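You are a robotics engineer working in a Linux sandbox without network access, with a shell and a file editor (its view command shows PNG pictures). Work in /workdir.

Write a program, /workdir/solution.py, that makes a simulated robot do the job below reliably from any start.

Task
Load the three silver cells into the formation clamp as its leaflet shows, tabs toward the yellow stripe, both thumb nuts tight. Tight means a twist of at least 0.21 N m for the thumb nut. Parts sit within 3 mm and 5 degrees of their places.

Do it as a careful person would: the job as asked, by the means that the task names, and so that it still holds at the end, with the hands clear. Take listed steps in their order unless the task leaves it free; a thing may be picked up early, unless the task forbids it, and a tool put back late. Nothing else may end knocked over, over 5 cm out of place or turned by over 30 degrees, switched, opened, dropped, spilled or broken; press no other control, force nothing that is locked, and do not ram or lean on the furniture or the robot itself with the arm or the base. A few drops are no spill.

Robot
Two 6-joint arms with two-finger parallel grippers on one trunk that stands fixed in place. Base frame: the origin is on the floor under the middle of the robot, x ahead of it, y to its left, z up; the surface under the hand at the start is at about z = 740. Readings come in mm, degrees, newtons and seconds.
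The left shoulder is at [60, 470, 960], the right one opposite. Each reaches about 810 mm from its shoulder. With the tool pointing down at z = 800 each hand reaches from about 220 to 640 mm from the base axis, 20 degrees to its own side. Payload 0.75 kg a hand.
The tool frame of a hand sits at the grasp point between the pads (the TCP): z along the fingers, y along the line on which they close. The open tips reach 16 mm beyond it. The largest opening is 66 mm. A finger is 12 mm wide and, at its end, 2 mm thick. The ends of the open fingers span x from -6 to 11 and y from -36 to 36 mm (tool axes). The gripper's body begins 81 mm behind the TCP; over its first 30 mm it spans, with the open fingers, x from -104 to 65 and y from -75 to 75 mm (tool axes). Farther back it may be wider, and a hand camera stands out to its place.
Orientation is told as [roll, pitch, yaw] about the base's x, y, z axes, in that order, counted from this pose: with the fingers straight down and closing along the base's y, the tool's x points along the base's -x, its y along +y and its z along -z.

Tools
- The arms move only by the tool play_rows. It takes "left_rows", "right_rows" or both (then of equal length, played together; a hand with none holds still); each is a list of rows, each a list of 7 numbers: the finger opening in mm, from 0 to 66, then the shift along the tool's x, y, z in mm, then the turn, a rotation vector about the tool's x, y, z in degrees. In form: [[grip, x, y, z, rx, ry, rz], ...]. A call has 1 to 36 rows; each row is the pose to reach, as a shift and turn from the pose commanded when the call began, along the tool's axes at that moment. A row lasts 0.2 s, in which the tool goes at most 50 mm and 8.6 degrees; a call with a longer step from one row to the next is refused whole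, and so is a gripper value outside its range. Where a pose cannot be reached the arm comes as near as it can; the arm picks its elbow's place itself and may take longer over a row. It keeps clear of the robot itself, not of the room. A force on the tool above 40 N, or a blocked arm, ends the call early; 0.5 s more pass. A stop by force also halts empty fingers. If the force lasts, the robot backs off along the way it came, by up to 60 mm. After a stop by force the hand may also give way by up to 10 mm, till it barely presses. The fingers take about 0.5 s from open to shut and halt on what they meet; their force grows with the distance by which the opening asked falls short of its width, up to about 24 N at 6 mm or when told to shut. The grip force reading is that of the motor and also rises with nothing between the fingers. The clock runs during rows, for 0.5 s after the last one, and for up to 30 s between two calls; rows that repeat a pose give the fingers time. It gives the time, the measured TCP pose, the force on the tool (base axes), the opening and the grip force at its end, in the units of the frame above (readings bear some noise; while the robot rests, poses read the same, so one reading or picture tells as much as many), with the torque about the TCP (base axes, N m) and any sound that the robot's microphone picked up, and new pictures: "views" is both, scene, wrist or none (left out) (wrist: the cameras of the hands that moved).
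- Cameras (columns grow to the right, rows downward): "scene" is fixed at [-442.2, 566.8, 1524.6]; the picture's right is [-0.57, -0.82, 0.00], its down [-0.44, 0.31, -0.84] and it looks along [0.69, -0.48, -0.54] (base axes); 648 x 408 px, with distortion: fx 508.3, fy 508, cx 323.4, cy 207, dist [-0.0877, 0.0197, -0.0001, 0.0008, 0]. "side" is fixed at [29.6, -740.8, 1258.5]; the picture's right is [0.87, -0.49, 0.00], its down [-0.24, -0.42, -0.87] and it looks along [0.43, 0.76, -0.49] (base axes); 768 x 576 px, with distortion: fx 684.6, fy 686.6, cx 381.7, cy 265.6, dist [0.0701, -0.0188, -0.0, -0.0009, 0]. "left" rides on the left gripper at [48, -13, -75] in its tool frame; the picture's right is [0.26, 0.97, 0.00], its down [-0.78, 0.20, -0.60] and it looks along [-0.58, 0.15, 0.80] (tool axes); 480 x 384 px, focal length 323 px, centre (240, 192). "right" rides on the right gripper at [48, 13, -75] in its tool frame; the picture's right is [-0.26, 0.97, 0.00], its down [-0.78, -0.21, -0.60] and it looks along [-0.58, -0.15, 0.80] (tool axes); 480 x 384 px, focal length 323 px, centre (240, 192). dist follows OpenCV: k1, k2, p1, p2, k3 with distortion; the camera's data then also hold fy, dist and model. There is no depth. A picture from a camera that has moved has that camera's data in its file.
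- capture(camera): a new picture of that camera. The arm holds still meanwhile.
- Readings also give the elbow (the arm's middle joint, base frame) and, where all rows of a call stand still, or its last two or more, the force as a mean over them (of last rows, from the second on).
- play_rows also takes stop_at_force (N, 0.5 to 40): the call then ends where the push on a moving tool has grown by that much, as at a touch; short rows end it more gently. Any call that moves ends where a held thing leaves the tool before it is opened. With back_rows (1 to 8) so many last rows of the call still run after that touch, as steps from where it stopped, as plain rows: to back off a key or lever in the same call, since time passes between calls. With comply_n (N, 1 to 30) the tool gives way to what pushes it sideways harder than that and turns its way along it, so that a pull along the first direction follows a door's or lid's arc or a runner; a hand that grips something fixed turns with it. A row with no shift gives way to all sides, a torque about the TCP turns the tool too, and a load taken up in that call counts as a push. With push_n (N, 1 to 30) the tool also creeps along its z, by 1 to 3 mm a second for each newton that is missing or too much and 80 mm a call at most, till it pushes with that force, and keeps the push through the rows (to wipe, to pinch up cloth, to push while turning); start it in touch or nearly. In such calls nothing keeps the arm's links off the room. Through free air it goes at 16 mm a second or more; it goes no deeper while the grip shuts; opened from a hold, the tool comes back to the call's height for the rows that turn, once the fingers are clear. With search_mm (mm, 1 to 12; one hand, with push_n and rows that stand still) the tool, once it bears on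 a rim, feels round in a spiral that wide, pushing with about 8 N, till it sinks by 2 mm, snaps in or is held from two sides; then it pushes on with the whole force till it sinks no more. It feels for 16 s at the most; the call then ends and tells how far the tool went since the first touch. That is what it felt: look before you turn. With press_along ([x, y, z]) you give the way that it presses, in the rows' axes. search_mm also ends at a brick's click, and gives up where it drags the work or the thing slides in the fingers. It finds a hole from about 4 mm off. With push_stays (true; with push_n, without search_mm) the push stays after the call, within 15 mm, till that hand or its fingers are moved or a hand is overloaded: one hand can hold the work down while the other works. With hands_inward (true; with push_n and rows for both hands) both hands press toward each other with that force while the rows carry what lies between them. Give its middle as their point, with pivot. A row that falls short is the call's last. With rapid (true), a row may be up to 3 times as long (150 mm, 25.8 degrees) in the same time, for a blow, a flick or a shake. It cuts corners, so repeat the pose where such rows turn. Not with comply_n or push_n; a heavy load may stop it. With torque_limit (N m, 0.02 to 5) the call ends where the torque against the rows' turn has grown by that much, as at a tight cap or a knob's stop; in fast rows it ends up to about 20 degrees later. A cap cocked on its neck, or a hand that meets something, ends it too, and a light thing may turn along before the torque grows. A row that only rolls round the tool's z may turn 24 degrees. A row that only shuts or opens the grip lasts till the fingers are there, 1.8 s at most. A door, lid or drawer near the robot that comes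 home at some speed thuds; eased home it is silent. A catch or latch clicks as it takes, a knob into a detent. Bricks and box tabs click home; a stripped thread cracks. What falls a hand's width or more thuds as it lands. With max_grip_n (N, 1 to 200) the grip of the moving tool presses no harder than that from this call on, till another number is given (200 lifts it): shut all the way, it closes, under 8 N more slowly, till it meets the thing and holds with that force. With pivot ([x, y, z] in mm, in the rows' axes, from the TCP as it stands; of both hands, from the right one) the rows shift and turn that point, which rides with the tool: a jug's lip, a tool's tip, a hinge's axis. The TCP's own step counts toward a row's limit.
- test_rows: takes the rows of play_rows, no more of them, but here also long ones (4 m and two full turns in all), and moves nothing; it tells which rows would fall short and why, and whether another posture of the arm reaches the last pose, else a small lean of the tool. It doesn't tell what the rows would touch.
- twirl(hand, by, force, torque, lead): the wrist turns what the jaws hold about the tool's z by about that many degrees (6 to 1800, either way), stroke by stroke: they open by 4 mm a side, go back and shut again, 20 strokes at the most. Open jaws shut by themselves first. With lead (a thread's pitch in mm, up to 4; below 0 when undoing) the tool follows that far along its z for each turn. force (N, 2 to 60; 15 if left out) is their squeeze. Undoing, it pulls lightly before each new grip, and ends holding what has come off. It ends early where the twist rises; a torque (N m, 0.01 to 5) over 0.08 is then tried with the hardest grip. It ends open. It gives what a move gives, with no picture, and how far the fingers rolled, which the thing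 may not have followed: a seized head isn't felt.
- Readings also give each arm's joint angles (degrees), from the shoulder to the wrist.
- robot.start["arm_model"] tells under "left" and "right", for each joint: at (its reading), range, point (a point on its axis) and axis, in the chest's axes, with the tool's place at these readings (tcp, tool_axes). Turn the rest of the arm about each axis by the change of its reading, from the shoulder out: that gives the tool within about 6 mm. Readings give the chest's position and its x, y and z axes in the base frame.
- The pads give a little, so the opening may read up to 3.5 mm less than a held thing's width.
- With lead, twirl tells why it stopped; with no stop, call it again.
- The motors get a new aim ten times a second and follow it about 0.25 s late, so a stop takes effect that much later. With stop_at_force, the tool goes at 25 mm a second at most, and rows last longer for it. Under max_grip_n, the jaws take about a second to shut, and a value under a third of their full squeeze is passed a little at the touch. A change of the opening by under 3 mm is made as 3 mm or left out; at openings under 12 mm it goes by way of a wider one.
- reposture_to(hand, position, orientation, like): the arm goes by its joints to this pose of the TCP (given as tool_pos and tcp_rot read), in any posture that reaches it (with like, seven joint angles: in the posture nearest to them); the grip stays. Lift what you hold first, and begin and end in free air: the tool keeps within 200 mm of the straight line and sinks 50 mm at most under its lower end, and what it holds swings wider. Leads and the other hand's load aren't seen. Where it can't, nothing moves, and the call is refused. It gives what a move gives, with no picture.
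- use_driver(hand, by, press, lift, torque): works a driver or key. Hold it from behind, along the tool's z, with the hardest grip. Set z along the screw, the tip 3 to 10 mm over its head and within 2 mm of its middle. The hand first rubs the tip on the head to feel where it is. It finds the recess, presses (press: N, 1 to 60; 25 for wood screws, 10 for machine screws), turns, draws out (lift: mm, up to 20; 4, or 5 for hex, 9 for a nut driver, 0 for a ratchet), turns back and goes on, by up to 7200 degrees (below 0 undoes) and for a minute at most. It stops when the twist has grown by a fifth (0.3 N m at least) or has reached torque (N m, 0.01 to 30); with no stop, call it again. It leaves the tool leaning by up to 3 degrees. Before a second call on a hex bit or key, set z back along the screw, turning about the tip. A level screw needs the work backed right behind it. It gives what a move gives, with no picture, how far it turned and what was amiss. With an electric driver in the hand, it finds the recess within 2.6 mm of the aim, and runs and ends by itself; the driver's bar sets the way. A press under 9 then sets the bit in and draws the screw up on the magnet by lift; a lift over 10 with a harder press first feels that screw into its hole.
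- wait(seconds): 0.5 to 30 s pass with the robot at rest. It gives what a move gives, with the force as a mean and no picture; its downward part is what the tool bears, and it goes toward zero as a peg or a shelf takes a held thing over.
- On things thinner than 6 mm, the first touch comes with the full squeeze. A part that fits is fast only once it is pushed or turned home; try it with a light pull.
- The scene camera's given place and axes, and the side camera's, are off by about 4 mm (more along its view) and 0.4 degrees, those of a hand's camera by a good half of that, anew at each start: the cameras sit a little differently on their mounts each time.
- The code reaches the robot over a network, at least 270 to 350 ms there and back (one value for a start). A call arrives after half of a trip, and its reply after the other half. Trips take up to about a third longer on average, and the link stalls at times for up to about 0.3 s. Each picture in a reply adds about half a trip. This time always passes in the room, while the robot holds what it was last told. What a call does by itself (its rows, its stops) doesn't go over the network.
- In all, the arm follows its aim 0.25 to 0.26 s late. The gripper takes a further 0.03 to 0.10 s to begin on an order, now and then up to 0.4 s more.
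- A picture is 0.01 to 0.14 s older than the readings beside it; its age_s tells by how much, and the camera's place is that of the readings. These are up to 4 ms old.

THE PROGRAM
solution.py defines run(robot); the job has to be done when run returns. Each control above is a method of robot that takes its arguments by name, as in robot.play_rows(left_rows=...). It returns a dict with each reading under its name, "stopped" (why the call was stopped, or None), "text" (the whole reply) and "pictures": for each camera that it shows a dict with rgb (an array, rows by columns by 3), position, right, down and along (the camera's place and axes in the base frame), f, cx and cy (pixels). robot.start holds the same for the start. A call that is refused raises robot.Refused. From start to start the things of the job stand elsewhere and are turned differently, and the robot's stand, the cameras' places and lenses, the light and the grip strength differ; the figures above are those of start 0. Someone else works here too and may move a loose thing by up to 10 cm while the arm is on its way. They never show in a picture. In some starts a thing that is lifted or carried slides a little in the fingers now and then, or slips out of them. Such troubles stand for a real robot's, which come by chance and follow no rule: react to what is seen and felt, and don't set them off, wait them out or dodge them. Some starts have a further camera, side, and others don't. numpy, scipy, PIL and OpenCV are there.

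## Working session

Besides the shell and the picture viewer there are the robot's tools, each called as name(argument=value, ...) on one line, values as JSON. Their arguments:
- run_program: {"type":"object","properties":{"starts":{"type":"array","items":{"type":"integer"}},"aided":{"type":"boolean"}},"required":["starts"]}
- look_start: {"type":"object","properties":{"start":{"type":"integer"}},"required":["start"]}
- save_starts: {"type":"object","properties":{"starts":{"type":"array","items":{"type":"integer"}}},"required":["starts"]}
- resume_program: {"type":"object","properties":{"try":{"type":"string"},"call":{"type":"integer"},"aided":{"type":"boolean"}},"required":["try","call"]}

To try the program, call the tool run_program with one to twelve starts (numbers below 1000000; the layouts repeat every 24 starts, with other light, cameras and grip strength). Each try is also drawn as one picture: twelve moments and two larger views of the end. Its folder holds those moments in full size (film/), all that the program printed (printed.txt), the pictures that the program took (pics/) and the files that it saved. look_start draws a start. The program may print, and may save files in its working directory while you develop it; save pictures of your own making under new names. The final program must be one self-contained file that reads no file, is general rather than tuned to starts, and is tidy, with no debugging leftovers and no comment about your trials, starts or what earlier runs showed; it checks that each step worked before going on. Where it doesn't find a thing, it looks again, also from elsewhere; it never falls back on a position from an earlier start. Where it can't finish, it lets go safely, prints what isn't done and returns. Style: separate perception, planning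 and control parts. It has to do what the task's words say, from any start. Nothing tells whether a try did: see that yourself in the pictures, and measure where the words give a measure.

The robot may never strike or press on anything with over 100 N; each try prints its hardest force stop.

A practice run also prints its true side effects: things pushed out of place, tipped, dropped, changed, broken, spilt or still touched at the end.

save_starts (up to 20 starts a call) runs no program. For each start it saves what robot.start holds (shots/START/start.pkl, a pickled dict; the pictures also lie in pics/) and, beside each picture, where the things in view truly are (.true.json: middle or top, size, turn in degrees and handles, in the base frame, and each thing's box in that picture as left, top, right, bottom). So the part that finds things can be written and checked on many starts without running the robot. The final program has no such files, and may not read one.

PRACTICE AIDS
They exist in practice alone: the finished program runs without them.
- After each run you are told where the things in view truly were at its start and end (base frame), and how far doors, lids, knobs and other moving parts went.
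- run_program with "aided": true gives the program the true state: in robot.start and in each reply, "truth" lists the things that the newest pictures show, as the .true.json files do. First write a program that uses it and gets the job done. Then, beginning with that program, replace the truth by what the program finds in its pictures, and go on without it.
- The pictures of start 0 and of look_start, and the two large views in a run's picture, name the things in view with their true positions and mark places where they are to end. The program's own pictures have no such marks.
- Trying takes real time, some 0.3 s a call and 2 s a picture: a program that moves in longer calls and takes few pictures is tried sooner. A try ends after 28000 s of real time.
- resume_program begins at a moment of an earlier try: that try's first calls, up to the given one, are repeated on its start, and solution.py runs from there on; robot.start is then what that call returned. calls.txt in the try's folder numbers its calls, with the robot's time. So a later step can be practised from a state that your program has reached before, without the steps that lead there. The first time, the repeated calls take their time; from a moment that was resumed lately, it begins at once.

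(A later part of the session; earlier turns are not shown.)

```bash
cd /workdir && cat src/b_models.py src/e_scene.py
```

```text
# ======================================================================
# Shapes of the kit. A part's frame is the one it has in the clamp: x away
# from the stripe, y along the posts' line, the origin under its middle.
# ======================================================================


def rectangle(x0, x1, y0, y1):
    return np.array([(x0, y0), (x1, y0), (x1, y1), (x0, y1)], float)


def circle(x, y, radius, corners=32):
    angles = np.arange(corners) * 2 * np.pi / corners
    return np.c_[x + radius * np.cos(angles), y + radius * np.sin(angles)]


def rounded(corners, radius):
    """A right-angled outline with its corners rounded."""
    corners, out = np.array(corners, float), []
    for before, here, after in zip(np.roll(corners, 1, 0), corners, np.roll(corners, -1, 0)):
        back, ahead = unit(before - here), unit(after - here)
        out += [here + radius * (back * (1 - np.sin(a)) + ahead * (1 - np.cos(a)))
                for a in np.linspace(0, np.pi / 2, 4)]
    return np.array(out)


def along_outline(outline, spacing):
    """Evenly spaced points of a closed outline, with the normals to their right."""
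    steps = np.roll(outline, -1, 0) - outline
    ends = np.cumsum(np.linalg.norm(steps, axis=1))
    count = max(12, int(ends[-1] / spacing))
    marks = (np.arange(count) + 0.5) * ends[-1] / count
    side = np.searchsorted(ends, marks)
    heading = unit(steps[side])
    points = np.roll(outline, -1, 0)[side] - heading * (ends[side] - marks)[:, None]
    return points, np.c_[heading[:, 1], -heading[:, 0]]


class Prism:
    """An anticlockwise outline, with holes, between two heights.

    edges says what the camera can follow: "silhouette", "top" (the upper rim alone), "glossy" (the
    silhouette less the walls seen aslant, which act as mirrors), "flanks" (the two sides of a
    cylinder), "round" (silhouette and flanks) or "none".
    """
    LEAST_FACING = {"silhouette": 0, "round": 0, "glossy": 0.5, "top": 1}

    def __init__(self, outline, low, high, paint=None, edges="silhouette", holes=(), spacing=2.5):
        self.outline, self.holes = np.array(outline, float), list(holes)
        self.low, self.high, self.paint, self.edges = low, high, paint, edges
        self.rings = np.array([np.insert(self.outline, 2, z, 1) for z in (low, high)])
        rims = [along_outline(self.outline, spacing)] + [along_outline(hole[::-1], 1.5) for hole in self.holes]
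        self.rim, self.normals = (np.vstack(column) for column in zip(*rims))
        self.corner = self.outline.min(0) - 2
        size = np.ptp(self.outline, axis=0) + 4
        self.grain = max(0.25, size.max() / 700)
        self.plan = np.zeros((size / self.grain).astype(int)[::-1] + 1, np.uint8)
        for ring, value in [(self.outline, 1)] + [(hole, 0) for hole in self.holes]:
            cells = np.round((ring - self.corner) / self.grain * 16).astype(np.int32)
            cv2.fillPoly(self.plan, [cells], value, shift=4)
        self.depth = (cv2.distanceTransform(self.plan, cv2.DIST_L2, 5)
                      - cv2.distanceTransform(1 - self.plan, cv2.DIST_L2, 5)) * self.grain

    def depth_at(self, points):
        """How far inside the outline the points lie in plan; below zero outside it."""
        cells = (points[..., :2] - self.corner) / self.grain
        inside = np.clip(cells, 0, np.array(self.plan.shape[::-1]) - 1)
        index = np.round(inside).astype(int)
        return (self.depth[index[..., 1], index[..., 0]]
                - np.linalg.norm(cells - inside, axis=-1) * self.grain)

    def distance(self, points):
        """Distance of points from the solid; below zero inside it."""
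        beside = -self.depth_at(points)
        beyond = np.maximum(self.low - points[..., 2], points[..., 2] - self.high)
        return (np.hypot(np.maximum(beside, 0), np.maximum(beyond, 0))
                + np.minimum(np.maximum(beside, beyond), 0))

    def hides(self, eye, points, margin):
        """Which points the solid, widened by the margin, hides from the eye."""
        rays = points - eye
        rays[np.abs(rays) < 1e-6] = 1e-6
        lower = np.r_[self.outline.min(0) - max(margin, 0), self.low + 0.2]
        upper = np.r_[self.outline.max(0) + max(margin, 0), self.high - 0.2]
        first, second = (lower - eye) / rays, (upper - eye) / rays
        enter = np.maximum(np.minimum(first, second).max(1), 0)
        leave = np.minimum(np.maximum(first, second).min(1), 1)
        hit = enter < leave
        if hit.any():
            stations = enter[hit, None] + (leave - enter)[hit, None] * np.linspace(0, 1, 7)
            hit[hit] = (self.depth_at(eye + stations[..., None] * rays[hit, None]) > -margin).any(1)
        return hit

    def visible_edges(self, eye):
        """Points, tangents and outward directions of the edges that show from the eye."""
        pieces = [np.zeros((3, 0, 3))]
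        if self.edges in self.LEAST_FACING:
            near, far = self.high, self.low
            if eye[2] < (self.low + self.high) / 2:
                near, far = far, near
            outward = np.insert(self.normals, 2, 0, 1)
            facing = (unit(eye - np.insert(self.rim, 2, near, 1)) * outward).sum(1) > self.LEAST_FACING[self.edges]
            pieces.append([np.c_[self.rim, np.where(facing, far, near)],
                           np.cross(UP, outward), outward])
        if self.edges in ("flanks", "round"):
            middle = self.outline.mean(0)
            radius = np.linalg.norm(self.outline[0] - middle)
            toward = eye[:2] - middle
            spread = np.arccos(min(1.0, radius / (np.linalg.norm(toward) + 1e-9)))
            heights = np.arange(self.low + 1, self.high - 0.5, 2.0)
            for side in (-spread, spread) if spread > 0.6 else ():
                angle = np.arctan2(toward[1], toward[0]) + side
                outward = np.tile([np.cos(angle), np.sin(angle), 0], (len(heights), 1))
                pieces.append([np.c_[middle + radius * outward[:, :2], heights],
                               np.tile(UP, (len(heights), 1)), outward])
        return np.concatenate(pieces, axis=1)


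# The kit's frame lies on top of the kit board, between the posts of the clamp as laid out.
BOARD_HEIGHT = 748.0
TABLE_LEVEL = -8.0
BASE_TOP = 15.0
SHOULDER = 87.5
STUB_FOOT = 90.0
POST_TOP = 104.0
THREAD_START = 99.0
PITCH = 1.25
POSTS_Y = (-70.0, 70.0)
WAIST_Y = -12.0
BAR_REACH = 86.0

BOARD = Prism(rectangle(-190, 150, -320, 320), TABLE_LEVEL, 0, "board", spacing=6)
BASE = Prism(rectangle(-62, 34, -95, 95), 0, BASE_TOP, "steel", "top")
STRIPE = Prism(rectangle(-61, -52, -90, 90), BASE_TOP, BASE_TOP + 0.01, "stripe", "top")
POSTS = [Prism(circle(0, y, radius), low, high, None, "flanks")
         for y in POSTS_Y for radius, low, high in ((3.5, BASE_TOP, STUB_FOOT), (4, STUB_FOOT, POST_TOP - 1))]
RESTS = [Prism(rectangle(x - 20, x + 20, y - 3, y + 3), 0, 8, None, "none")
         for x in (-120, -12, 96) for y in (-213, -137)]

BORES = [circle(0, y, 4.5) for y in POSTS_Y]
TRAY_OUTLINE = rounded([
    (-16, -86), (16, -86), (16, -57), (26, -57), (26, -27), (16.5, -27), (16.5, 3), (26, 3),
    (26, 57), (16, 57), (16, 86), (-16, 86), (-16, 57), (-50, 57), (-50, 3), (-16.5, 3),
    (-16.5, -27), (-26, -27), (-26, -57), (-16, -57)], 3)
FENCES = [(-13, 13, -53, -50), (-37, 13, 50, 53), (-22, -19, -47, -31), (19, 22, -47, -31),
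          (19, 22, 25, 46), (-39, -26, 7, 10), (-47, -44, 28, 35)]
CELL_OUTLINE = rounded([(-18, -49), (18, -49), (18, 49), (-43, 49), (-43, 11), (-18, 11)], 1.5)

SHAPES = {
    "board": [BOARD] + RESTS,
    "base": [BASE, STRIPE] + POSTS,
    "carrier": [Prism(TRAY_OUTLINE, 0, 8, "orange", holes=BORES)]
    + [Prism(rectangle(*fence), 8, 11, None, "none") for fence in FENCES],
    "cell": [Prism(CELL_OUTLINE, 1.8, 2.8, "steel", spacing=2)]
    + [Prism(rectangle(-56, -43, y - 3.5, y + 3.5), 1.7, 2.3, None, "none") for y in (20, 41.5)],
    "plate": [Prism(TRAY_OUTLINE, 0, 8, "blue", "glossy", holes=BORES)],
    "spring": [Prism(circle(0, 0, 8.9), 1, 24, "yellow", spacing=1.2),
               Prism(circle(0, 0, 8.6), 1, 24, "yellow", "flanks")],
    "bar": [Prism(rectangle(-11.88, 11.88, -BAR_REACH, BAR_REACH), 0, 8, "black", holes=BORES)],
    "nut": [Prism(circle(0, 0, 15), 5, 14, "yellow", "round", spacing=1.2),
            Prism(circle(0, 0, 8), 0, 5, "yellow", "round", spacing=1.5)],
}
# A nut's knurl mirrors its surroundings, so close fits go by its flat faces instead.
NUT_TOP = [Prism(circle(0, 0, 14.4, 64), 13, 14, None, "top", holes=[circle(0, 0, 4.4)], spacing=1.2)]
NUT_UNDERSIDE = [Prism(circle(0, 0, 14.4, 64), 5, 6, None, "top", spacing=1.5),
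                 Prism(circle(0, 0, 8), 0, 1, None, "top", holes=[circle(0, 0, 4.4)], spacing=1.2)]


@dataclass(frozen=True)
class Grip:
    """Where a part can be pinched: across that width, along x at yaw 90 and along y at yaw 0.

    A part droops in a weak grip, which is therefore meant for sliding it within reach.
    """
    point: tuple
    width: float
    yaw: float = 90
    cost: float = 0
    final: bool = True
    weak: bool = False


@dataclass(frozen=True)
class Kind:
    """How many there are of a part, and how it is held.

    depth is from grip point to finger tips; slack is how far above its place the part may be let go.
    """
    count: int
    height: float
    span: float
    grips: tuple
    depth: float = 3.5
    squeeze: float = 200
    slack: float = 2.5
    round: bool = False

    @property
    def middle(self):
        return self.height / 2 * UP


TRAY_GRIPS = (Grip((0, WAIST_Y, 4.5), 33), Grip((-37, 30, 4.5), 54, 0, cost=1.5),
              *(Grip((0, y, 4.5), 32, cost=1, final=False, weak=True) for y in (-72, 72)))
KINDS = {
    "carrier": Kind(3, 8, 70, TRAY_GRIPS),
    "cell": Kind(3, 4, 45, (Grip((0, WAIST_Y, 2), 36), Grip((-31, 30, 2), 38, 0, 3, False)), squeeze=12),
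    "plate": Kind(1, 8, 70, TRAY_GRIPS),
    "spring": Kind(2, 25, 0, (Grip((0, 0, 14), 17.5),), depth=5, round=True),
    "bar": Kind(1, 8, 70, (Grip((0, 0, 4.5), 24), *(Grip((0, y, 4.5), 24, cost=2) for y in (-20, 20))), slack=4.5),
    "nut": Kind(2, 14, 0, (Grip((0, 0, 9.5), 30),), depth=5, round=True),
}


def surface_points(solids, spacing):
    """Points spread over the solids' faces."""
    out = []
    for solid in solids:
        low, high = solid.outline.min(0), solid.outline.max(0)
        grid = np.mgrid[low[0]:high[0]:spacing, low[1]:high[1]:spacing].reshape(2, -1).T
        grid = grid[solid.depth_at(grid) > 0.5]
        rim = along_outline(solid.outline, spacing)[0]
        out += [np.insert(grid, 2, z, 1) for z in (solid.low, solid.high)]
        for z in np.linspace(solid.low, solid.high, 2 + int((solid.high - solid.low) / spacing)):
            out.append(np.insert(rim, 2, z, 1))
    return np.vstack(out)


def thinned(points, count):
    return points[::max(1, len(points) // count)]


SKINS = {kind: surface_points(solids, 1.3) for kind, solids in SHAPES.items()}


@dataclass(eq=False)
class Thing:
    """A rigid thing, where it is believed to be, and how firmly (None: for certain)."""
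    kind: str
    pose: np.ndarray
    firmness: np.ndarray = None
    placed: bool = False
    wound: float = 0.0
    twist: float = 0.0
    expected: int = 0
    matched: int = 0

    @property
    def solids(self):
        return SHAPES[self.kind]

    @property
    def agreement(self):
        return self.matched / max(self.expected, 1)


# The hand, in tool axes. Across a finger, y is counted outward from its pad.
FULL_OPENING = 66.0
PINCH = np.array([3.5, 0.0, 16.1])
FINGER_SECTIONS = np.array([  # z, x from, x to, y from, y to
    (-81, -20.0, 20.0, 4.0, 29.0), (-58, -27.4, 27.0, 7.1, 29.0), (-46, -23.2, 27.0, 6.0, 25.0),
    (-36, -19.7, 18.3, 5.0, 25.5), (-20, -14.1, 15.6, 3.4, 18.3), (16.1, -1.4, 8.4, 0.0, 2.3)])
FINGER_EDGES = np.array([[(-19.4, 4.9, -35), (-1.4, 0, 16.1)], [(-1.4, 0, 16.1), (8.4, 0, 16.1)],
                         [(8.4, 2.3, 16.1), (11.6, 9.3, 0)]])
HAND_BOXES = np.array([  # lower and upper corners
    [(-22, -75, -110), (22, 75, -80)], [(20, -25, -97), (65, 25, -72)],
    [(-104, -24, -140), (-54, 24, -92)], [(-60, -24, -140), (0, 24, -110)],
    [(-30, -35, -230), (30, 35, -105)]], float)


def finger_corners(opening, side):
    """The four corners of each section of one finger."""
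    return np.array([[(x, side * (opening / 2 + y), z) for x in (x0, x1) for y in (y0, y1)]
                     for z, x0, x1, y0, y1 in FINGER_SECTIONS])


class Relief:
    """The height of the work area, cell by cell."""
    GRAIN = 2.0
    CORNER = np.array([-360.0, -700.0])
    SIZE = np.array([400, 700])

    def __init__(self, things, ground=TABLE_LEVEL):
        self.heights = np.zeros(self.SIZE, np.float32) + ground
        for thing in things:
            points = apply(thing.pose, SKINS[thing.kind])
            np.maximum.at(self.heights, self.cells(points), points[:, 2])
        self.spread = {0: self.heights}

    @classmethod
    def grid(cls, height):
        """The middles of all cells, at one height."""
        cells = np.indices(cls.SIZE).transpose(1, 2, 0)
        return np.insert(cls.CORNER + (cells + 0.5) * cls.GRAIN, 2, height, 2)

    def cells(self, points):
        cells = np.clip(((points[..., :2] - self.CORNER) / self.GRAIN).astype(int), 0, self.SIZE - 1)
        return cells[..., 0], cells[..., 1]

    def under(self, points, radius=0):
        """The greatest height within that radius of each point; the least for a radius below zero."""
        if radius not in self.spread:
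            width = 2 * round(abs(radius) / self.GRAIN) + 1
            disc = cv2.getStructuringElement(cv2.MORPH_ELLIPSE, (width, width))
            self.spread[radius] = (cv2.dilate if radius > 0 else cv2.erode)(self.heights, disc)
        return self.spread[radius][self.cells(points)]

    def laid(self, kind, frame, radius=0):
        """The pose in which a part, let down from that pose without turning, bears on something."""
        points = apply(frame, SKINS[kind])
        return raised(frame, np.percentile(self.under(points, radius) - points[:, 2], 97))

    def settled(self, kind, frame):
        """The pose in which a part, let down from that pose and free to tip, lies lowest."""
        middle = apply(frame, KINDS[kind].middle)
        tips = rotation(np.radians(np.mgrid[-48:49:4, -48:49:4, 0:1].reshape(3, -1).T))
        points = (apply(frame, thinned(SKINS[kind], 1500)) - middle) @ tips.transpose(0, 2, 1)
        heights = (self.under(points + middle) - points[..., 2]).max(1)
        best = heights.argmin()
        return pose((*middle[:2], heights[best]), tips[best]) @ pose(-middle) @ frame


# ======================================================================
# Perception: what is where
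# ======================================================================


class Scene:
    """The kit board, the clamp's base and the parts found so far, in the kit's frame."""
    UNREST = np.linalg.inv(information((0.3, 0.3, 0.05), (0.03, 0.03, 0.2)))
    IN_HAND = information((3, 0.8, 2.5), (1.5, 6, 1.5))
    ON_BOARD = information((6, 6, 0.1), (0.05, 0.05, 2))
    ON_SHOULDER = information((1, 1, 1), (2.5, 2.5, 1))

    def __init__(self):
        self.board = Thing("board", np.eye(4))
        self.base = Thing("base", np.eye(4), self.ON_BOARD)
        self.parts, self.last_seen, self.colours = [], [], {}
        self.clutter, self.tiers = Clutter(), Relief([self.board]).heights[None]

    @property
    def things(self):
        return [self.board, self.base] + self.parts

    def relief(self, without=None, undercut=False):
        things = [thing for thing in self.things[1:] if thing is not without]
        return Undercut([self.board] + things, self.tiers) if undercut else Relief(things, self.tiers[-1])

    def overhangs(self, points):
        """Whether clutter rises close beside or over any of the points."""
        return (Relief([], self.tiers[-1]).under(points, 10) > points[..., 2] + 20).any()

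    def screened(self, part, view):
        """Whether clutter may stand between a part and the camera."""
        return self.overhangs(np.linspace(part.pose[:3, 3], view.camera[:3, 3] - 20 * UP, 60))

    def missing(self, kind):
        return KINDS[kind].count - sum(part.kind == kind for part in self.parts)

    def loose(self, kind):
        return [part for part in self.parts if part.kind == kind and not part.placed]

    @property
    def incomplete(self):
        return any(self.missing(kind) for kind in KINDS)

    @property
    def mounted(self):
        return [self.base] + [part for part in self.parts if part.placed]

    @property
    def clamp_lost(self):
        """Whether the last picture should have shown the clamp, and did not."""
        expected, matched = np.sum([(thing.expected, thing.matched) for thing in self.mounted], 0)
        return expected > 60 and matched < 0.15 * expected

    def forget(self, parts):
        self.parts = [part for part in self.parts if part not in parts]
        self.last_seen += [part.pose[:3, 3] * (1, 1, 0) for part in parts]

    def map_ground(self, views, keep_out):
        """Takes in what the views show of the clutter; keep_out holds further heights to stay above."""
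        if self.clutter.table is None:
            self.clutter.table = table_tint(views)
        for view in views:
            self.clutter.carve(view, [thing for thing in self.things[1:] if not self.screened(thing, view)])
        self.tiers = np.maximum(self.clutter.tiers(), np.maximum(Relief([self.board]).heights, keep_out))

    def view(self, arm, picture, camera):
        cover = finger_cover(picture, arm.calibration.mount, arm.opening)
        return View(picture, camera, self.colours[arm.side], cover)

    def find_kit(self, arm, picture, colour):
        """Starts an arm's calibration from a picture of the kit; tells if it showed the kit."""
        self.colours[arm.side], calibration = colour, arm.calibration
        view = self.view(arm, picture, arm.reading @ calibration.mount)
        grid = np.insert(np.mgrid[100:900:3, -600:600:3].transpose(1, 2, 0), 2, BOARD_HEIGHT, 2)
        score, frame = best_outline([view], [BASE, STRIPE], grid.astype(float), [])
        calibration.restart(self.base.pose @ inverse(frame))
        prediction = calibration.predict_camera(arm.reading)
        view.camera, base = prediction[0], Thing("base", self.base.pose)
        covariances = fit_poses([view], [base], [base], np.linalg.inv(prediction[1]), (18, 12, 6, 3))
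        if score < 0.25 or base.agreement < 0.6 or base.matched < 150:
            return False
        calibration.correct(prediction, view.camera, 4 * covariances[0])
        self.observe(arm, picture)
        return True

    def find_clamp(self, views):
        """Finds the clamp's base anew by its stripe, and moves what is on it along."""
        loose = [part for part in self.parts if not part.placed]
        yaws = yaw_of(self.base.pose) + np.arange(-45, 46, 3)
        fits = []
        for guess in (self.base.pose, best_outline(views, [STRIPE], SEARCH_GRID, loose, yaws)[1]):
            base, *load = (Thing(thing.kind, guess @ inverse(self.base.pose) @ thing.pose) for thing in self.mounted)
            base.firmness = self.ON_BOARD
            covariance = fit_poses(views, [base], [base] + load + loose, reaches=(12, 6, 3))[1]
            fits.append((base.agreement, base.pose @ inverse(self.base.pose), covariance))
        _, shift, covariance = max(fits, key=lambda fit: fit[0])
        for thing in self.mounted:
            thing.pose = shift @ thing.pose
        self.base.firmness = np.linalg.inv(covariance + 9 * self.UNREST)

    def follow_held(self, arm, view):
        """Finds how the part in the hand lies in it, and masks it out of the view.

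        The black rests on the kit board would pass for edges of a black part.
        """
        part, tool = arm.held, view.camera @ inverse(arm.calibration.mount)
        part.pose = tool @ arm.hold
        lever = np.eye(6)
        lever[:3, 3:] = np.cross(apply(tool, PINCH) - part.pose[:3, 3], np.eye(3))
        lever = np.kron(np.eye(2), tool[:3, :3].T) @ lever
        part.firmness = lever.T @ self.IN_HAND @ lever
        if part.solids[0].paint == "black":
            view.covered = view.covered | widened(view.silhouette([self.board]), 5)
        fit_part(view, part, self.things, (14, 7, 4, 2.5))
        arm.hold = inverse(tool) @ part.pose
        view.covered = view.covered | widened(view.silhouette([part]), 3)

    def observe(self, arm, picture):
        """Brings the camera, the arm's calibration and the parts in view into agreement."""
        prediction = arm.calibration.predict_camera(arm.reading)
        camera, spread, _ = prediction
        view = self.view(arm, picture, camera)
        if arm.held is not None:
            self.follow_held(arm, view)
        doubt = np.degrees(np.sqrt(np.trace(spread[3:, 3:])))
        reaches = (26, 18, 12, 6, 3) if doubt > 0.8 else (10, 5, 2.5)
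        resting = [thing for thing in self.things[1:] if thing is not arm.held]
        before = [part.pose for part in resting]
        trusted = resting
        for last in (False, True):
            covariances = fit_poses([view], [self.board] + trusted, [self.board] + resting,
                                    np.linalg.inv(spread), reaches)
            agreeing = [part for part in trusted if part.agreement > 0.4 or part.matched < 4]
            if last or len(agreeing) == len(trusted):
                break
            trusted, view.camera = agreeing, camera
            for part, frame in zip(resting, before):
                part.pose = frame
        for part, covariance in zip(trusted, covariances[2:]):
            if part.matched >= 8:
                part.firmness = np.linalg.inv(covariance + self.UNREST)
        for part in resting:
            if part.placed and (part not in trusted or part.matched < 30):
                part.pose = self.base.pose @ inverse(before[0]) @ part.pose
        arm.calibration.correct(prediction, view.camera, covariances[0])
        arm.read(arm.reply)
        return view

    def reconsider(self, part, view):
        """Takes a round part to stand or lie another way, if that fits a view clearly better."""
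        others = [thing for thing in self.things if thing is not part]
        middle, relief = apply(part.pose, KINDS[part.kind].middle), Relief(others)
        score, rival = find_round_part([view], middle, [part.kind], others, relief)
        if score > max(0.5, fitness([view], part, others, relief) + 0.1):
            part.pose, part.expected, part.matched = rival.pose, rival.expected, rival.matched

    def perched(self, spring, view):
        """Whether a spring that should be down on the plate has rather caught on its post's shoulder."""
        rival = Thing("spring", raised(spring.pose, SHOULDER - spring.pose[2, 3]), self.ON_SHOULDER)
        fit_poses([view], [rival], [rival if thing is spring else thing for thing in self.things], reaches=(10, 5, 2.5))
        if rival.agreement < spring.agreement + 0.1:
            return False
        spring.pose = rival.pose
        return True

    def discover(self, views):
        """Looks in the views for the parts that are not known yet."""
        for kind in KINDS:
            while self.missing(kind) and not KINDS[kind].round:
                part = find_flat_part(views, kind, self.things, Relief(self.things))
                if part is None:
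                    break
                self.parts.append(part)
        kinds = [kind for kind in KINDS if KINDS[kind].round and self.missing(kind)]
        spots = yellow_spots(views, self.things)[:8] if kinds else []
        found = [find_round_part(views, spot, kinds, self.things, Relief(self.things)) for spot in spots]
        for _, part in sorted((pair for pair in found if pair[0] > 0.5), key=lambda pair: -pair[0]):
            if self.missing(part.kind) and all(gap(part.pose, other.pose)[0] > 17 for other in self.parts):
                self.parts.append(part)
```

```bash
cd /workdir && cat src/a_geometry.py src/f_kinematics.py src/d_calibration.py; cat dev/devlog.py; cat dev/calls.py dev/lg.sh
```

```text
"""Loads three pouch cells into the formation clamp as its leaflet shows, and tightens both thumb nuts.

Perception fits the parts' shapes to the hand cameras' pictures, and keeps each arm calibrated against the kit.
Planning chooses grasps, relays and paths. Control carries them out, and checks each step before the next.
"""

from dataclasses import dataclass, replace
from itertools import product

import cv2
import numpy as np
from scipy.spatial.transform import Rotation

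# ======================================================================
# Geometry (millimetres; poses are 4 x 4 matrices)
# ======================================================================

X_AXIS, Y_AXIS, UP = np.eye(3)
FINGERS_DOWN = np.diag([-1.0, 1.0, -1.0])
TURNED_OVER = np.diag([-1.0, 1.0, -1.0, 1.0])


def pose(position=(0, 0, 0), axes=np.eye(3)):
    out = np.zeros(np.broadcast_shapes(np.shape(position)[:-1], np.shape(axes)[:-2]) + (4, 4))
    out[..., :3, :3], out[..., :3, 3], out[..., 3, 3] = axes, position, 1
    return out


def inverse(frame):
    return np.linalg.inv(frame)


def apply(frame, points):
    return np.asarray(points, float) @ frame[:3, :3].T + frame[:3, 3]


def unit(vector):
    vector = np.asarray(vector, float)
    return vector / (np.linalg.norm(vector, axis=-1, keepdims=True) + 1e-12)


def rotation(vector):
    """Rotation matrices of rotation vectors in radians."""
    matrices = Rotation.from_rotvec(np.array(vector, float).reshape(-1, 3)).as_matrix()
    return matrices.reshape(np.shape(vector)[:-1] + (3, 3))


def rotation_vector(matrix):
    return Rotation.from_matrix(matrix).as_rotvec()


def turn(axis, degrees):
    return rotation(unit(axis) * np.radians(degrees)[..., None])


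def orthonormal(matrix):
    left, _, right = np.linalg.svd(matrix)
    return left @ right


def swing(source, target):
    """Smallest rotation that takes one direction to another."""
    axis = np.cross(source, target)
    return rotation(unit(axis) * np.arctan2(np.linalg.norm(axis), np.dot(source, target)))


def angle_between(first, second):
    return np.degrees(np.arccos(np.clip(np.dot(unit(first), unit(second)), -1, 1)))


def flat_pose(x, y, z, yaw=0.0):
    return pose((x, y, z), turn(UP, yaw))


def yaw_of(frame):
    return np.degrees(np.arctan2(frame[1, 0] - frame[0, 1], frame[0, 0] + frame[1, 1]))


def tilt_of(frame):
    return angle_between(frame[:3, 2], UP)


def upside_down(frame):
    return tilt_of(frame) > 125


def raised(frame, height):
    return pose((0, 0, height)) @ frame


def nudged(frame, step):
    """The frame shifted by step[:3] and turned about its origin by step[3:], in outer axes."""
    return pose(frame[:3, 3] + step[:3], rotation(step[3:]) @ frame[:3, :3])


def difference(frame, reference):
    """The step for which nudged(reference, step) is the frame."""
    return np.r_[frame[:3, 3] - reference[:3, 3],
                 rotation_vector(frame[:3, :3] @ reference[:3, :3].T)]


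def gap(frame, reference):
    """Distance in mm and angle in degrees between two frames."""
    step = difference(frame, reference)
    return np.linalg.norm(step[:3]), np.degrees(np.linalg.norm(step[3:]))


def shortened(vector, length):
    return vector * min(1.0, length / (np.linalg.norm(vector) + 1e-9))


def information(shift, degrees):
    """Inverse covariance of a pose from its spreads along and about the three axes."""
    spread = np.r_[np.broadcast_to(shift, 3), np.radians(np.broadcast_to(degrees, 3))]
    return np.diag(1 / spread ** 2)


# ======================================================================
# Planning: the arms' kinematics
# ======================================================================

MOVING_JOINTS = [0, 1, 3, 4, 5, 6]
# The elbow and the wrist stay bent by so much, since they could snap through to their other side.
LEAST_BEND = 6.0
LEAST_WRIST_BEND = 7.0


class Kinematics:
    """Forward and inverse kinematics of one arm with a spherical wrist (angles in degrees)."""

    def __init__(self, start, side):
        model = start["arm_model"][side]
        chest = pose(start["chest position"], orthonormal(np.array(start["chest axes"]).T))
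        self.limits = np.array(model["range"], float)[MOVING_JOINTS]
        self.points = apply(chest, np.array(model["point"])[MOVING_JOINTS])
        self.axes = unit(np.array(model["axis"])[MOVING_JOINTS]) @ chest[:3, :3].T
        self.home = chest @ pose(model["tcp"], orthonormal(np.array(model["tool_axes"]).T))
        self.home, self.axes, self.points = self.chain(-np.array(model["at"])[MOVING_JOINTS])
        self.shoulder, elbow, wrist = self.points[[1, 2, 4]]
        self.hand_length = np.linalg.norm(self.home[:3, 3] - wrist)
        self.links = np.linalg.norm([elbow - self.shoulder, wrist - elbow], axis=1)
        self.outward = unit(np.cross(self.axes[1], UP))
        self.slopes = [np.arctan2(link @ UP, link @ self.outward)
                       for link in (elbow - self.shoulder, wrist - elbow)]
        self.limits[2, 0] = max(self.limits[2, 0], np.degrees(self.slopes[1] - self.slopes[0]) + LEAST_BEND)
        self.limits[4, 0] = LEAST_WRIST_BEND
        roll, bend = self.axes[3], self.axes[4]
        self.wrist_axes = orthonormal(np.array([roll, bend, np.cross(roll, bend)]).T)

    def chain(self, joints):
        """The tool's pose, and each joint's axis and a point on it."""
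        moved, axes, points = np.eye(4), [], []
        for axis, point, spin in zip(self.axes, self.points, turn(self.axes, joints)):
            axes.append(moved[:3, :3] @ axis)
            points.append(apply(moved, point))
            moved = moved @ pose(point - spin @ point, spin)
        return moved @ self.home, np.array(axes), np.array(points)

    def tool(self, joints):
        return self.chain(joints)[0]

    def jacobian(self, joints, offset):
        """Nudge of a frame that rides at that offset from the TCP, for a degree of each joint."""
        tool, axes, points = self.chain(joints)
        return np.radians(np.vstack([np.cross(axes, apply(tool, offset) - points).T, axes.T]))

    def wrist(self, tool):
        return tool[..., :3, 3] - self.hand_length * tool[..., :3, 2]

    def slack(self, joints):
        """How much farther the arm could stretch from these joint angles."""
        bend = np.maximum(np.radians(joints[..., 2]) + self.slopes[0] - self.slopes[1], 0)
        return self.links.sum() * (1 - np.cos(bend / 2))

    def joints(self, tool):
        """Joint angles for poses, elbow up; as stretched as can be where they are too far."""
        wrist = self.wrist(tool) - self.shoulder
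        upper, fore = self.links
        span = np.clip(np.linalg.norm(wrist, axis=-1), 1.0, (upper + fore) * np.cos(np.radians(LEAST_BEND / 2)))
        heading = np.arctan2(np.cross(self.outward, wrist) @ self.axes[0], wrist @ self.outward)
        rise = np.arctan2(wrist[..., 2], np.hypot(wrist[..., 0], wrist[..., 1]))
        lift = np.arccos(np.clip((upper ** 2 + span ** 2 - fore ** 2) / (2 * upper * span), -1, 1))
        dip = np.arccos(np.clip((fore ** 2 + span ** 2 - upper ** 2) / (2 * fore * span), -1, 1))
        shoulder, forearm = self.slopes[0] - rise - lift, self.slopes[1] - rise + dip
        undone = (rotation(-forearm[..., None] * self.axes[1])
                  @ rotation(-heading[..., None] * self.axes[0]))
        rest = self.wrist_axes.T @ undone @ tool[..., :3, :3] @ self.home[:3, :3].T @ self.wrist_axes
        sense = np.sign(self.axes[5] @ self.axes[3])
        return np.degrees(np.stack([
            heading, shoulder, forearm - shoulder, np.arctan2(rest[..., 1, 0], -rest[..., 2, 0]),
            np.arccos(np.clip(rest[..., 0, 0], -1, 1)),
            sense * np.arctan2(rest[..., 0, 1], rest[..., 0, 2])], -1))


# ======================================================================
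# Perception: where a hand truly is
# ======================================================================


def tool_reading(reply, side):
    spin = Rotation.from_euler("xyz", reply[side + "_tcp_rot"], degrees=True).as_matrix()
    return pose(reply[side + "_tool_pos"], spin @ FINGERS_DOWN)


def camera_reading(picture):
    axes = np.array([picture["right"], picture["down"], picture["along"]], float).T
    return pose(picture["position"], orthonormal(axes))


class Calibration:
    """Kalman filter that takes an arm's readings to the tool's true pose in the kit's frame.

    The state holds six joint offsets, then nudges of the arm's stand, of the hand on the
    wrist, and a remainder that fades as the hand travels.
    """
    REMAINDER = np.r_[[0.6] * 3, np.radians([0.12] * 3)]
    FADING_LENGTH = 120.0

    def __init__(self, kinematics, mount):
        self.kinematics, self.mount = kinematics, mount
        self.restart(np.eye(4))

    def restart(self, stand):
        """Begins anew from a rough pose of the robot's base in the kit's frame."""
        self.stand, self.state, self.last = stand, np.zeros(24), None
        self.covariance = np.diag(np.r_[
            np.radians([0.7, 0.7, 0.9, 2.5, 2, 3]), [35, 35, 7], np.radians([0.7, 0.7, 4]),
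            [1] * 3, np.radians([0.7] * 3), self.REMAINDER] ** 2)

    def travel(self, reading):
        """Lets the remainder fade over the way since the last reading."""
        if self.last is not None:
            shift, degrees = gap(reading, self.last)
            keep = np.r_[np.ones(18), np.full(6, np.exp(-(shift + 2 * degrees) / self.FADING_LENGTH))]
            self.state *= keep
            self.covariance *= np.outer(keep, keep)
            self.covariance[18:, 18:] += np.diag((1 - keep[18:] ** 2) * self.REMAINDER ** 2)
        self.last = reading

    def base(self, state=None):
        """The robot's base, as this arm has it, in the kit's frame."""
        shoulder = self.kinematics.shoulder
        nudge = (self.state if state is None else state)[6:12]
        return self.stand @ nudged(pose(shoulder), nudge) @ pose(-shoulder)

    def true_tool(self, reading, state=None):
        offsets, _, hand, remainder = (self.state if state is None else state).reshape(4, 6)
        arm = self.kinematics
        joints = arm.joints(reading)
        tool = arm.tool(joints + np.degrees(offsets)) @ inverse(arm.tool(joints)) @ reading
        return nudged(self.base(state) @ tool @ nudged(np.eye(4), hand), remainder)

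    def joints_for(self, tools):
        """The joint readings at which the tool is truly at those poses."""
        offsets, _, hand, _ = self.state.reshape(4, 6)
        bare = inverse(self.base()) @ tools @ inverse(nudged(np.eye(4), hand))
        return self.kinematics.joints(bare) - np.degrees(offsets)

    def predict_camera(self, reading):
        """The camera's pose, that pose's covariance, and its slopes against the state."""
        camera = self.true_tool(reading) @ self.mount
        slopes = np.array([difference(self.true_tool(reading, self.state + step) @ self.mount, camera)
                           for step in 1e-5 * np.eye(24)]).T / 1e-5
        spread = slopes @ self.covariance @ slopes.T + np.linalg.inv(information(0.2, 0.04))
        return camera, spread, slopes

    def correct(self, prediction, camera, covariance):
        """Takes in the camera pose that a picture gave when fitted from that prediction."""
        expected, spread, slopes = prediction
        gain = self.covariance @ slopes.T @ np.linalg.inv(spread)
        self.state += gain @ difference(camera, expected)
        self.covariance -= gain @ (spread - covariance) @ gain.T
        self.covariance = (self.covariance + self.covariance.T) / 2


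import pickle as _pickle, time as _time, traceback as _tb
_OUT=open('log.txt','w',buffering=1)
def dlog(*a):
    print('[%d/%d t%d]'%(len(ROBOT.log)-1,ROBOT.npic,ROBOT.log[-1][2].get('time_s',0)),*a,file=_OUT)
def fp(T):
    return '(%.1f %.1f %.1f y%.1f t%.1f)'%(*T[:3,3],yaw_of(T),tilt_of(T))
def overlay(view,things,k=2):
    im=cv2.resize(np.ascontiguousarray(view.rgb[:,:,::-1].astype(np.uint8)),None,fx=k,fy=k,interpolation=cv2.INTER_CUBIC)
    eye=view.camera[:3,3]
    for t in things:
        for s in t.solids:
            l,_,_=s.visible_edges(apply(inverse(t.pose),eye)); X=apply(t.pose,l)
            if not len(X): continue
            ok=~hidden(X,eye,things,t)&view.shows(view.project(X))&(apply(inverse(view.camera),X)[:,2]>20)
            for p in view.project(X[ok]): cv2.circle(im,(int((p[0]+.5)*k),int((p[1]+.5)*k)),1,(0,0,255),-1)
        e=t.expected; m=match_edges(view,t,things,2.5); t.expected=e
        if len(m):
            r,b,_=edge_equations(view,t,m); ok=np.abs(r)<1.25*np.hypot(1,MODEL_ERROR*np.linalg.norm(b[:,:3],axis=1))
            for p in view.project(apply(t.pose,m[ok,:3])): cv2.circle(im,(int((p[0]+.5)*k),int((p[1]+.5)*k)),1,(0,255,0),-1)
    return im
class _Logged:
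    def __init__(s,r): s._r=r; s.start=r.start; s.Refused=r.Refused; s.log=[('start',{},s._pack(r.start))]; s.npic=0
    def _pack(s,d):
        d=dict(d); d['pictures']={c:{**p,'rgb':None} for c,p in d.get('pictures',{}).items() if c in('left','right')}; return d
    def __getattr__(s,n):
        def call(**kw):
            try: res=getattr(s._r,n)(**kw)
            except s.Refused as e: s.log.append((n,kw,{'refused':str(e)})); raise
            s.log.append((n,kw,s._pack(res))); s.npic+=n=='capture'
            if res.get('stopped'): dlog('STOPPED',n,res['stopped'])
            ex=[l for l in res.get('text','').split('\n') if not l.startswith(('stops so far','time_s','left_','right_','chest','left joints','right joints')) and n!='capture']
            if ex: dlog('TEXT',n,' | '.join(ex)[:600])
            return res
        return call
if 'Worker' in globals():
    _observe=Scene.observe
    def _obs(self,arm,picture,*a,**k):
        pred=arm.calibration.true_tool(arm.reading); v=_observe(self,arm,picture,*a,**k); d=difference(arm.tool,pred)
        dlog('look',arm.side[0],'(%.0f %.0f %.0f)'%tuple(apply(arm.tool,PINCH)),'corr %.1f %.1f %.1f'%tuple(d[:3]),' '.join('%s %d/%d'%(t.kind[:3],t.matched,t.expected) for t in self.things if t.expected>15),'|',' '.join(t.kind[:3]+fp(t.pose) for t in self.things[1:] if (t is arm.held or t.placed or t is self.base) and t.matched>25))
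        if SAVE: cv2.imwrite('ov_%03d.jpg'%ROBOT.npic,overlay(self.view(arm,picture,v.camera),self.things),[cv2.IMWRITE_JPEG_QUALITY,85])
        return v
    Scene.observe=_obs
    _discover=Scene.discover
    def _disc(self,*a,**k):
        old=list(self.parts); t=_time.process_time(); r=_discover(self,*a,**k)
        dlog('discover %.1fs'%(_time.process_time()-t),' '.join('%s%s %d/%d'%(p.kind,fp(p.pose),p.matched,p.expected) for p in self.parts if p not in old)); return r
    Scene.discover=_disc
    def _wrap(cls,name,fmt):
        f=getattr(cls,name)
        def g(self,*a,**k):
            n=len(ROBOT.log); r=f(self,*a,**k); dlog(name,fmt(self,r,*a,**k),'(%d calls)'%(len(ROBOT.log)-n)); return r
        setattr(cls,name,g)
    def _err(arm,frame,target):
        d=-difference(target,arm.tool@frame); return '%s %s'%(d[:3].round(1).tolist(),np.degrees(d[3:]).round(1).tolist())
    _wrap(Arm,'align',lambda s,r,fr,t,*a,**k:'%s %s'%(r,_err(s,fr,t)))
    _wrap(Arm,'sink',lambda s,r,fr,t,*a,**k:'%s z=%.1f F=%s'%(_err(s,fr,t),(s.tool@fr)[2,3],s.reply[s.side+'_wrist_force']))
    _wrap(Arm,'feel',lambda s,r,fr,t,*a,**k:'%s z=%.1f F=%s'%(_err(s,fr,t),(s.tool@fr)[2,3],s.reply[s.side+'_wrist_force']))
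    _wrap(Arm,'glide',lambda s,r,g,*a,**k:_err(s,TIPS,g@TIPS))
    _wrap(Worker,'recover',lambda s,r,*a:'!!! recovered')
    _wrap(Arm,'screw',lambda s,r,c,*a,**k:'%s%s -> %.0f %s tips %s tw=%.2f open %.1f'%(a,list(k.values()),*r,((s.tool@TIPS)[:3,3]-c).round(1).tolist(),s.twist,s.opening))
    _wrap(Worker,'swing_back',lambda s,r,arm,nut,d:'%.0f h=%.1f tips %s'%(d,counted_height(nut),((arm.tool@TIPS)[:3,3]-nut.pose[:3,3]).round(1).tolist()))
    _wrap(Arm,'idle_twist',lambda s,r:'%.3f'%r)
    _wrap(Worker,'tighten',lambda s,r,arm,nut,*a:'net %.2f'%nut.twist)
    _wr=Arm.wring
    def _wring(self,c,e):
        n=len(ROBOT.log); t0=(self.tool@TIPS)[:3,3]; r=_wr(self,c,e)
        dlog('wring',[round(-float(np.dot(x[2][self.side+'_wrist_torque'],self.reading[:3,2])),2) for x in ROBOT.log[n:]],'open',[x[2][self.side+'_gripper_width'] for x in ROBOT.log[n:]],'tips',(t0-c).round(1).tolist(),((self.tool@TIPS)[:3,3]-c).round(1).tolist()); return r
    Arm.wring=_wring
    _wrap(Worker,'find_clamp',lambda s,r:'!!! '+fp(s.scene.base.pose))
    _work=Worker.work
    def _wk(self):
        try: _work(self)
        except Exception: dlog(_tb.format_exc()); raise
    Worker.work=_wk
    _sf=stroke_for
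    def stroke_for(*a):
        r=_sf(*a); dlog('stroke_for',r and (r[0].side,fp(r[1]),r[2])); return r
    _wd=Worker.wind
    def _wind(self,*a): ckpt(self,'wind'); r=_wd(self,*a); dlog('=== wind',a[0].twist); return r
    Worker.wind=_wind
    _wrap(Arm,'set_grip',lambda s,r,*a,**k:'%s -> %.1f f=%.1f'%(a,s.opening,s.reply[s.side+'_grip_force']))
    _wrap(Worker,'plan',lambda s,m,*a,**k:'=== %s %s grip%s lean %.0f skew %.0f cost %.1f final %s %s -> %s'%(m.part.kind,m.grasp.arm.side,m.grasp.grip.point,angle_between(m.grasp.tool[:3,2],-UP),gap(m.approach,m.grasp.tool)[1],m.cost,m.final,fp(m.source),fp(m.destination)))
    _fh=Scene.follow_held
    def _held(self,arm,view):
        h=arm.hold; _fh(self,arm,view); d=difference(arm.hold,h); dlog('  held %d/%d change'%(arm.held.matched,arm.held.expected),d[:3].round(1).tolist(),np.degrees(d[3:]).round(1).tolist(),'open %.1f'%arm.opening)
    Scene.follow_held=_held
    _trim=Arm.trim
    def _tr(self,frame,step,*a,**k):
        b=self.tool@frame; r=_trim(self,frame,step,*a,**k); d=difference(self.tool@frame,b)
        print('[%d] trim'%(len(ROBOT.log)-1),step[:3].round(1).tolist(),np.degrees(step[3:]).round(1).tolist(),'got',d[:3].round(1).tolist(),np.degrees(d[3:]).round(1).tolist(),'at',fp(self.tool@frame),'lead',(self.command-self.joints).round(2).tolist(),self.reply[self.side+'_wrist_force'],file=_FINE); return r
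    Arm.trim=_tr
    _FINE=open('fine.txt','w',buffering=1)
    def ckpt(w,tag=''):
        import io
        class P(_pickle.Pickler):
            def persistent_id(s,o):
                if o is ROBOT: return 'robot'
                if isinstance(o,type) and globals().get(o.__name__) is o and o.__module__==Worker.__module__: return o.__name__
        g=w.scene.tiers; w.scene.tiers=g.astype(np.float16); b=io.BytesIO(); P(b).dump(w); w.scene.tiers=g
        import zlib; n=len(ROBOT.log)-1+OFFSET; open('ck_%04d.bin'%n,'wb').write(zlib.compress(b.getvalue())); dlog('CKPT',n,tag)
    def upgrade(w):
        sc=w.scene
        if hasattr(sc,'tiers'): sc.tiers=sc.tiers.astype(np.float32); return
        sc.clutter.table=None; sc.tiers=np.maximum(sc.clutter.tiers(),np.maximum(Relief([sc.board]).heights,trunk_heights(w.arms[0])))
    def restore(path):
        import io,zlib
        global OFFSET
        class U(_pickle.Unpickler):
            def persistent_load(s,p): return ROBOT if p=='robot' else globals()[p]
        w=U(io.BytesIO(zlib.decompress(open(path,'rb').read()))).load(); upgrade(w); OFFSET=int(path[-8:-4]); globals()['W']=w; return w
    _ds=Worker.do_step
    def _step(self,*a): ckpt(self,a); return _ds(self,*a)
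    Worker.do_step=_step
OFFSET=0
def _init(self,*a): Exception.__init__(self,*a); dlog('!!! SETBACK',*a)
Setback.__init__=_init
SAVE=True
_run=run
def run(robot):
    r=_Logged(robot); globals()['ROBOT']=r
    try: _run(r)
    except Exception: dlog(_tb.format_exc()); raise
    finally:
        if type(robot).__name__!='Replay': _pickle.dump(r.log,open('calls.pkl','wb'))
        print('cpu %.0f'%_time.process_time())
import sys; sys.path.insert(0,'/workdir/dev')
from shadow import *
R=Run(sys.argv[1])
for i in range(int(sys.argv[2]),int(sys.argv[3])+1):
    nm,kw,res=R.log[i]
    if nm=='capture': print(i,'capture'); continue
    side='left' if 'left_rows' in kw else 'right'; rows=kw[side+'_rows']
    print(i,side,len(rows),np.round(rows[-1],1).tolist(),{k:(np.round(np.array(v,float),2).tolist()) for k,v in kw.items() if 'rows' not in k},'pos',res[side+'_tool_pos'],'rot',res[side+'_tcp_rot'],'F',res[side+'_wrist_force'],'open',res[side+'_gripper_width'],'q',res[side+'_joint angles'],res['stopped'])
    if len(sys.argv)>4 and ('push_n' in kw or res['stopped']): print('    ',res['text'][:700].replace('\n',' | '))
#!/bin/bash
# lg.sh run from to [width]: log lines between two call numbers
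awk -v a=$2 -v b=$3 '{split(substr($1,2),x,"/"); if (x[1]+0>=a && x[1]+0<=b) print}' /workdir/runs/$1/log.txt | grep -v -E "CKPT|TEXT" | sed -E 's/ t[0-9]+\]/]/; s/ \([0-9]+ calls\)//; s/, / /g' | cut -c1-${4:-200}
```

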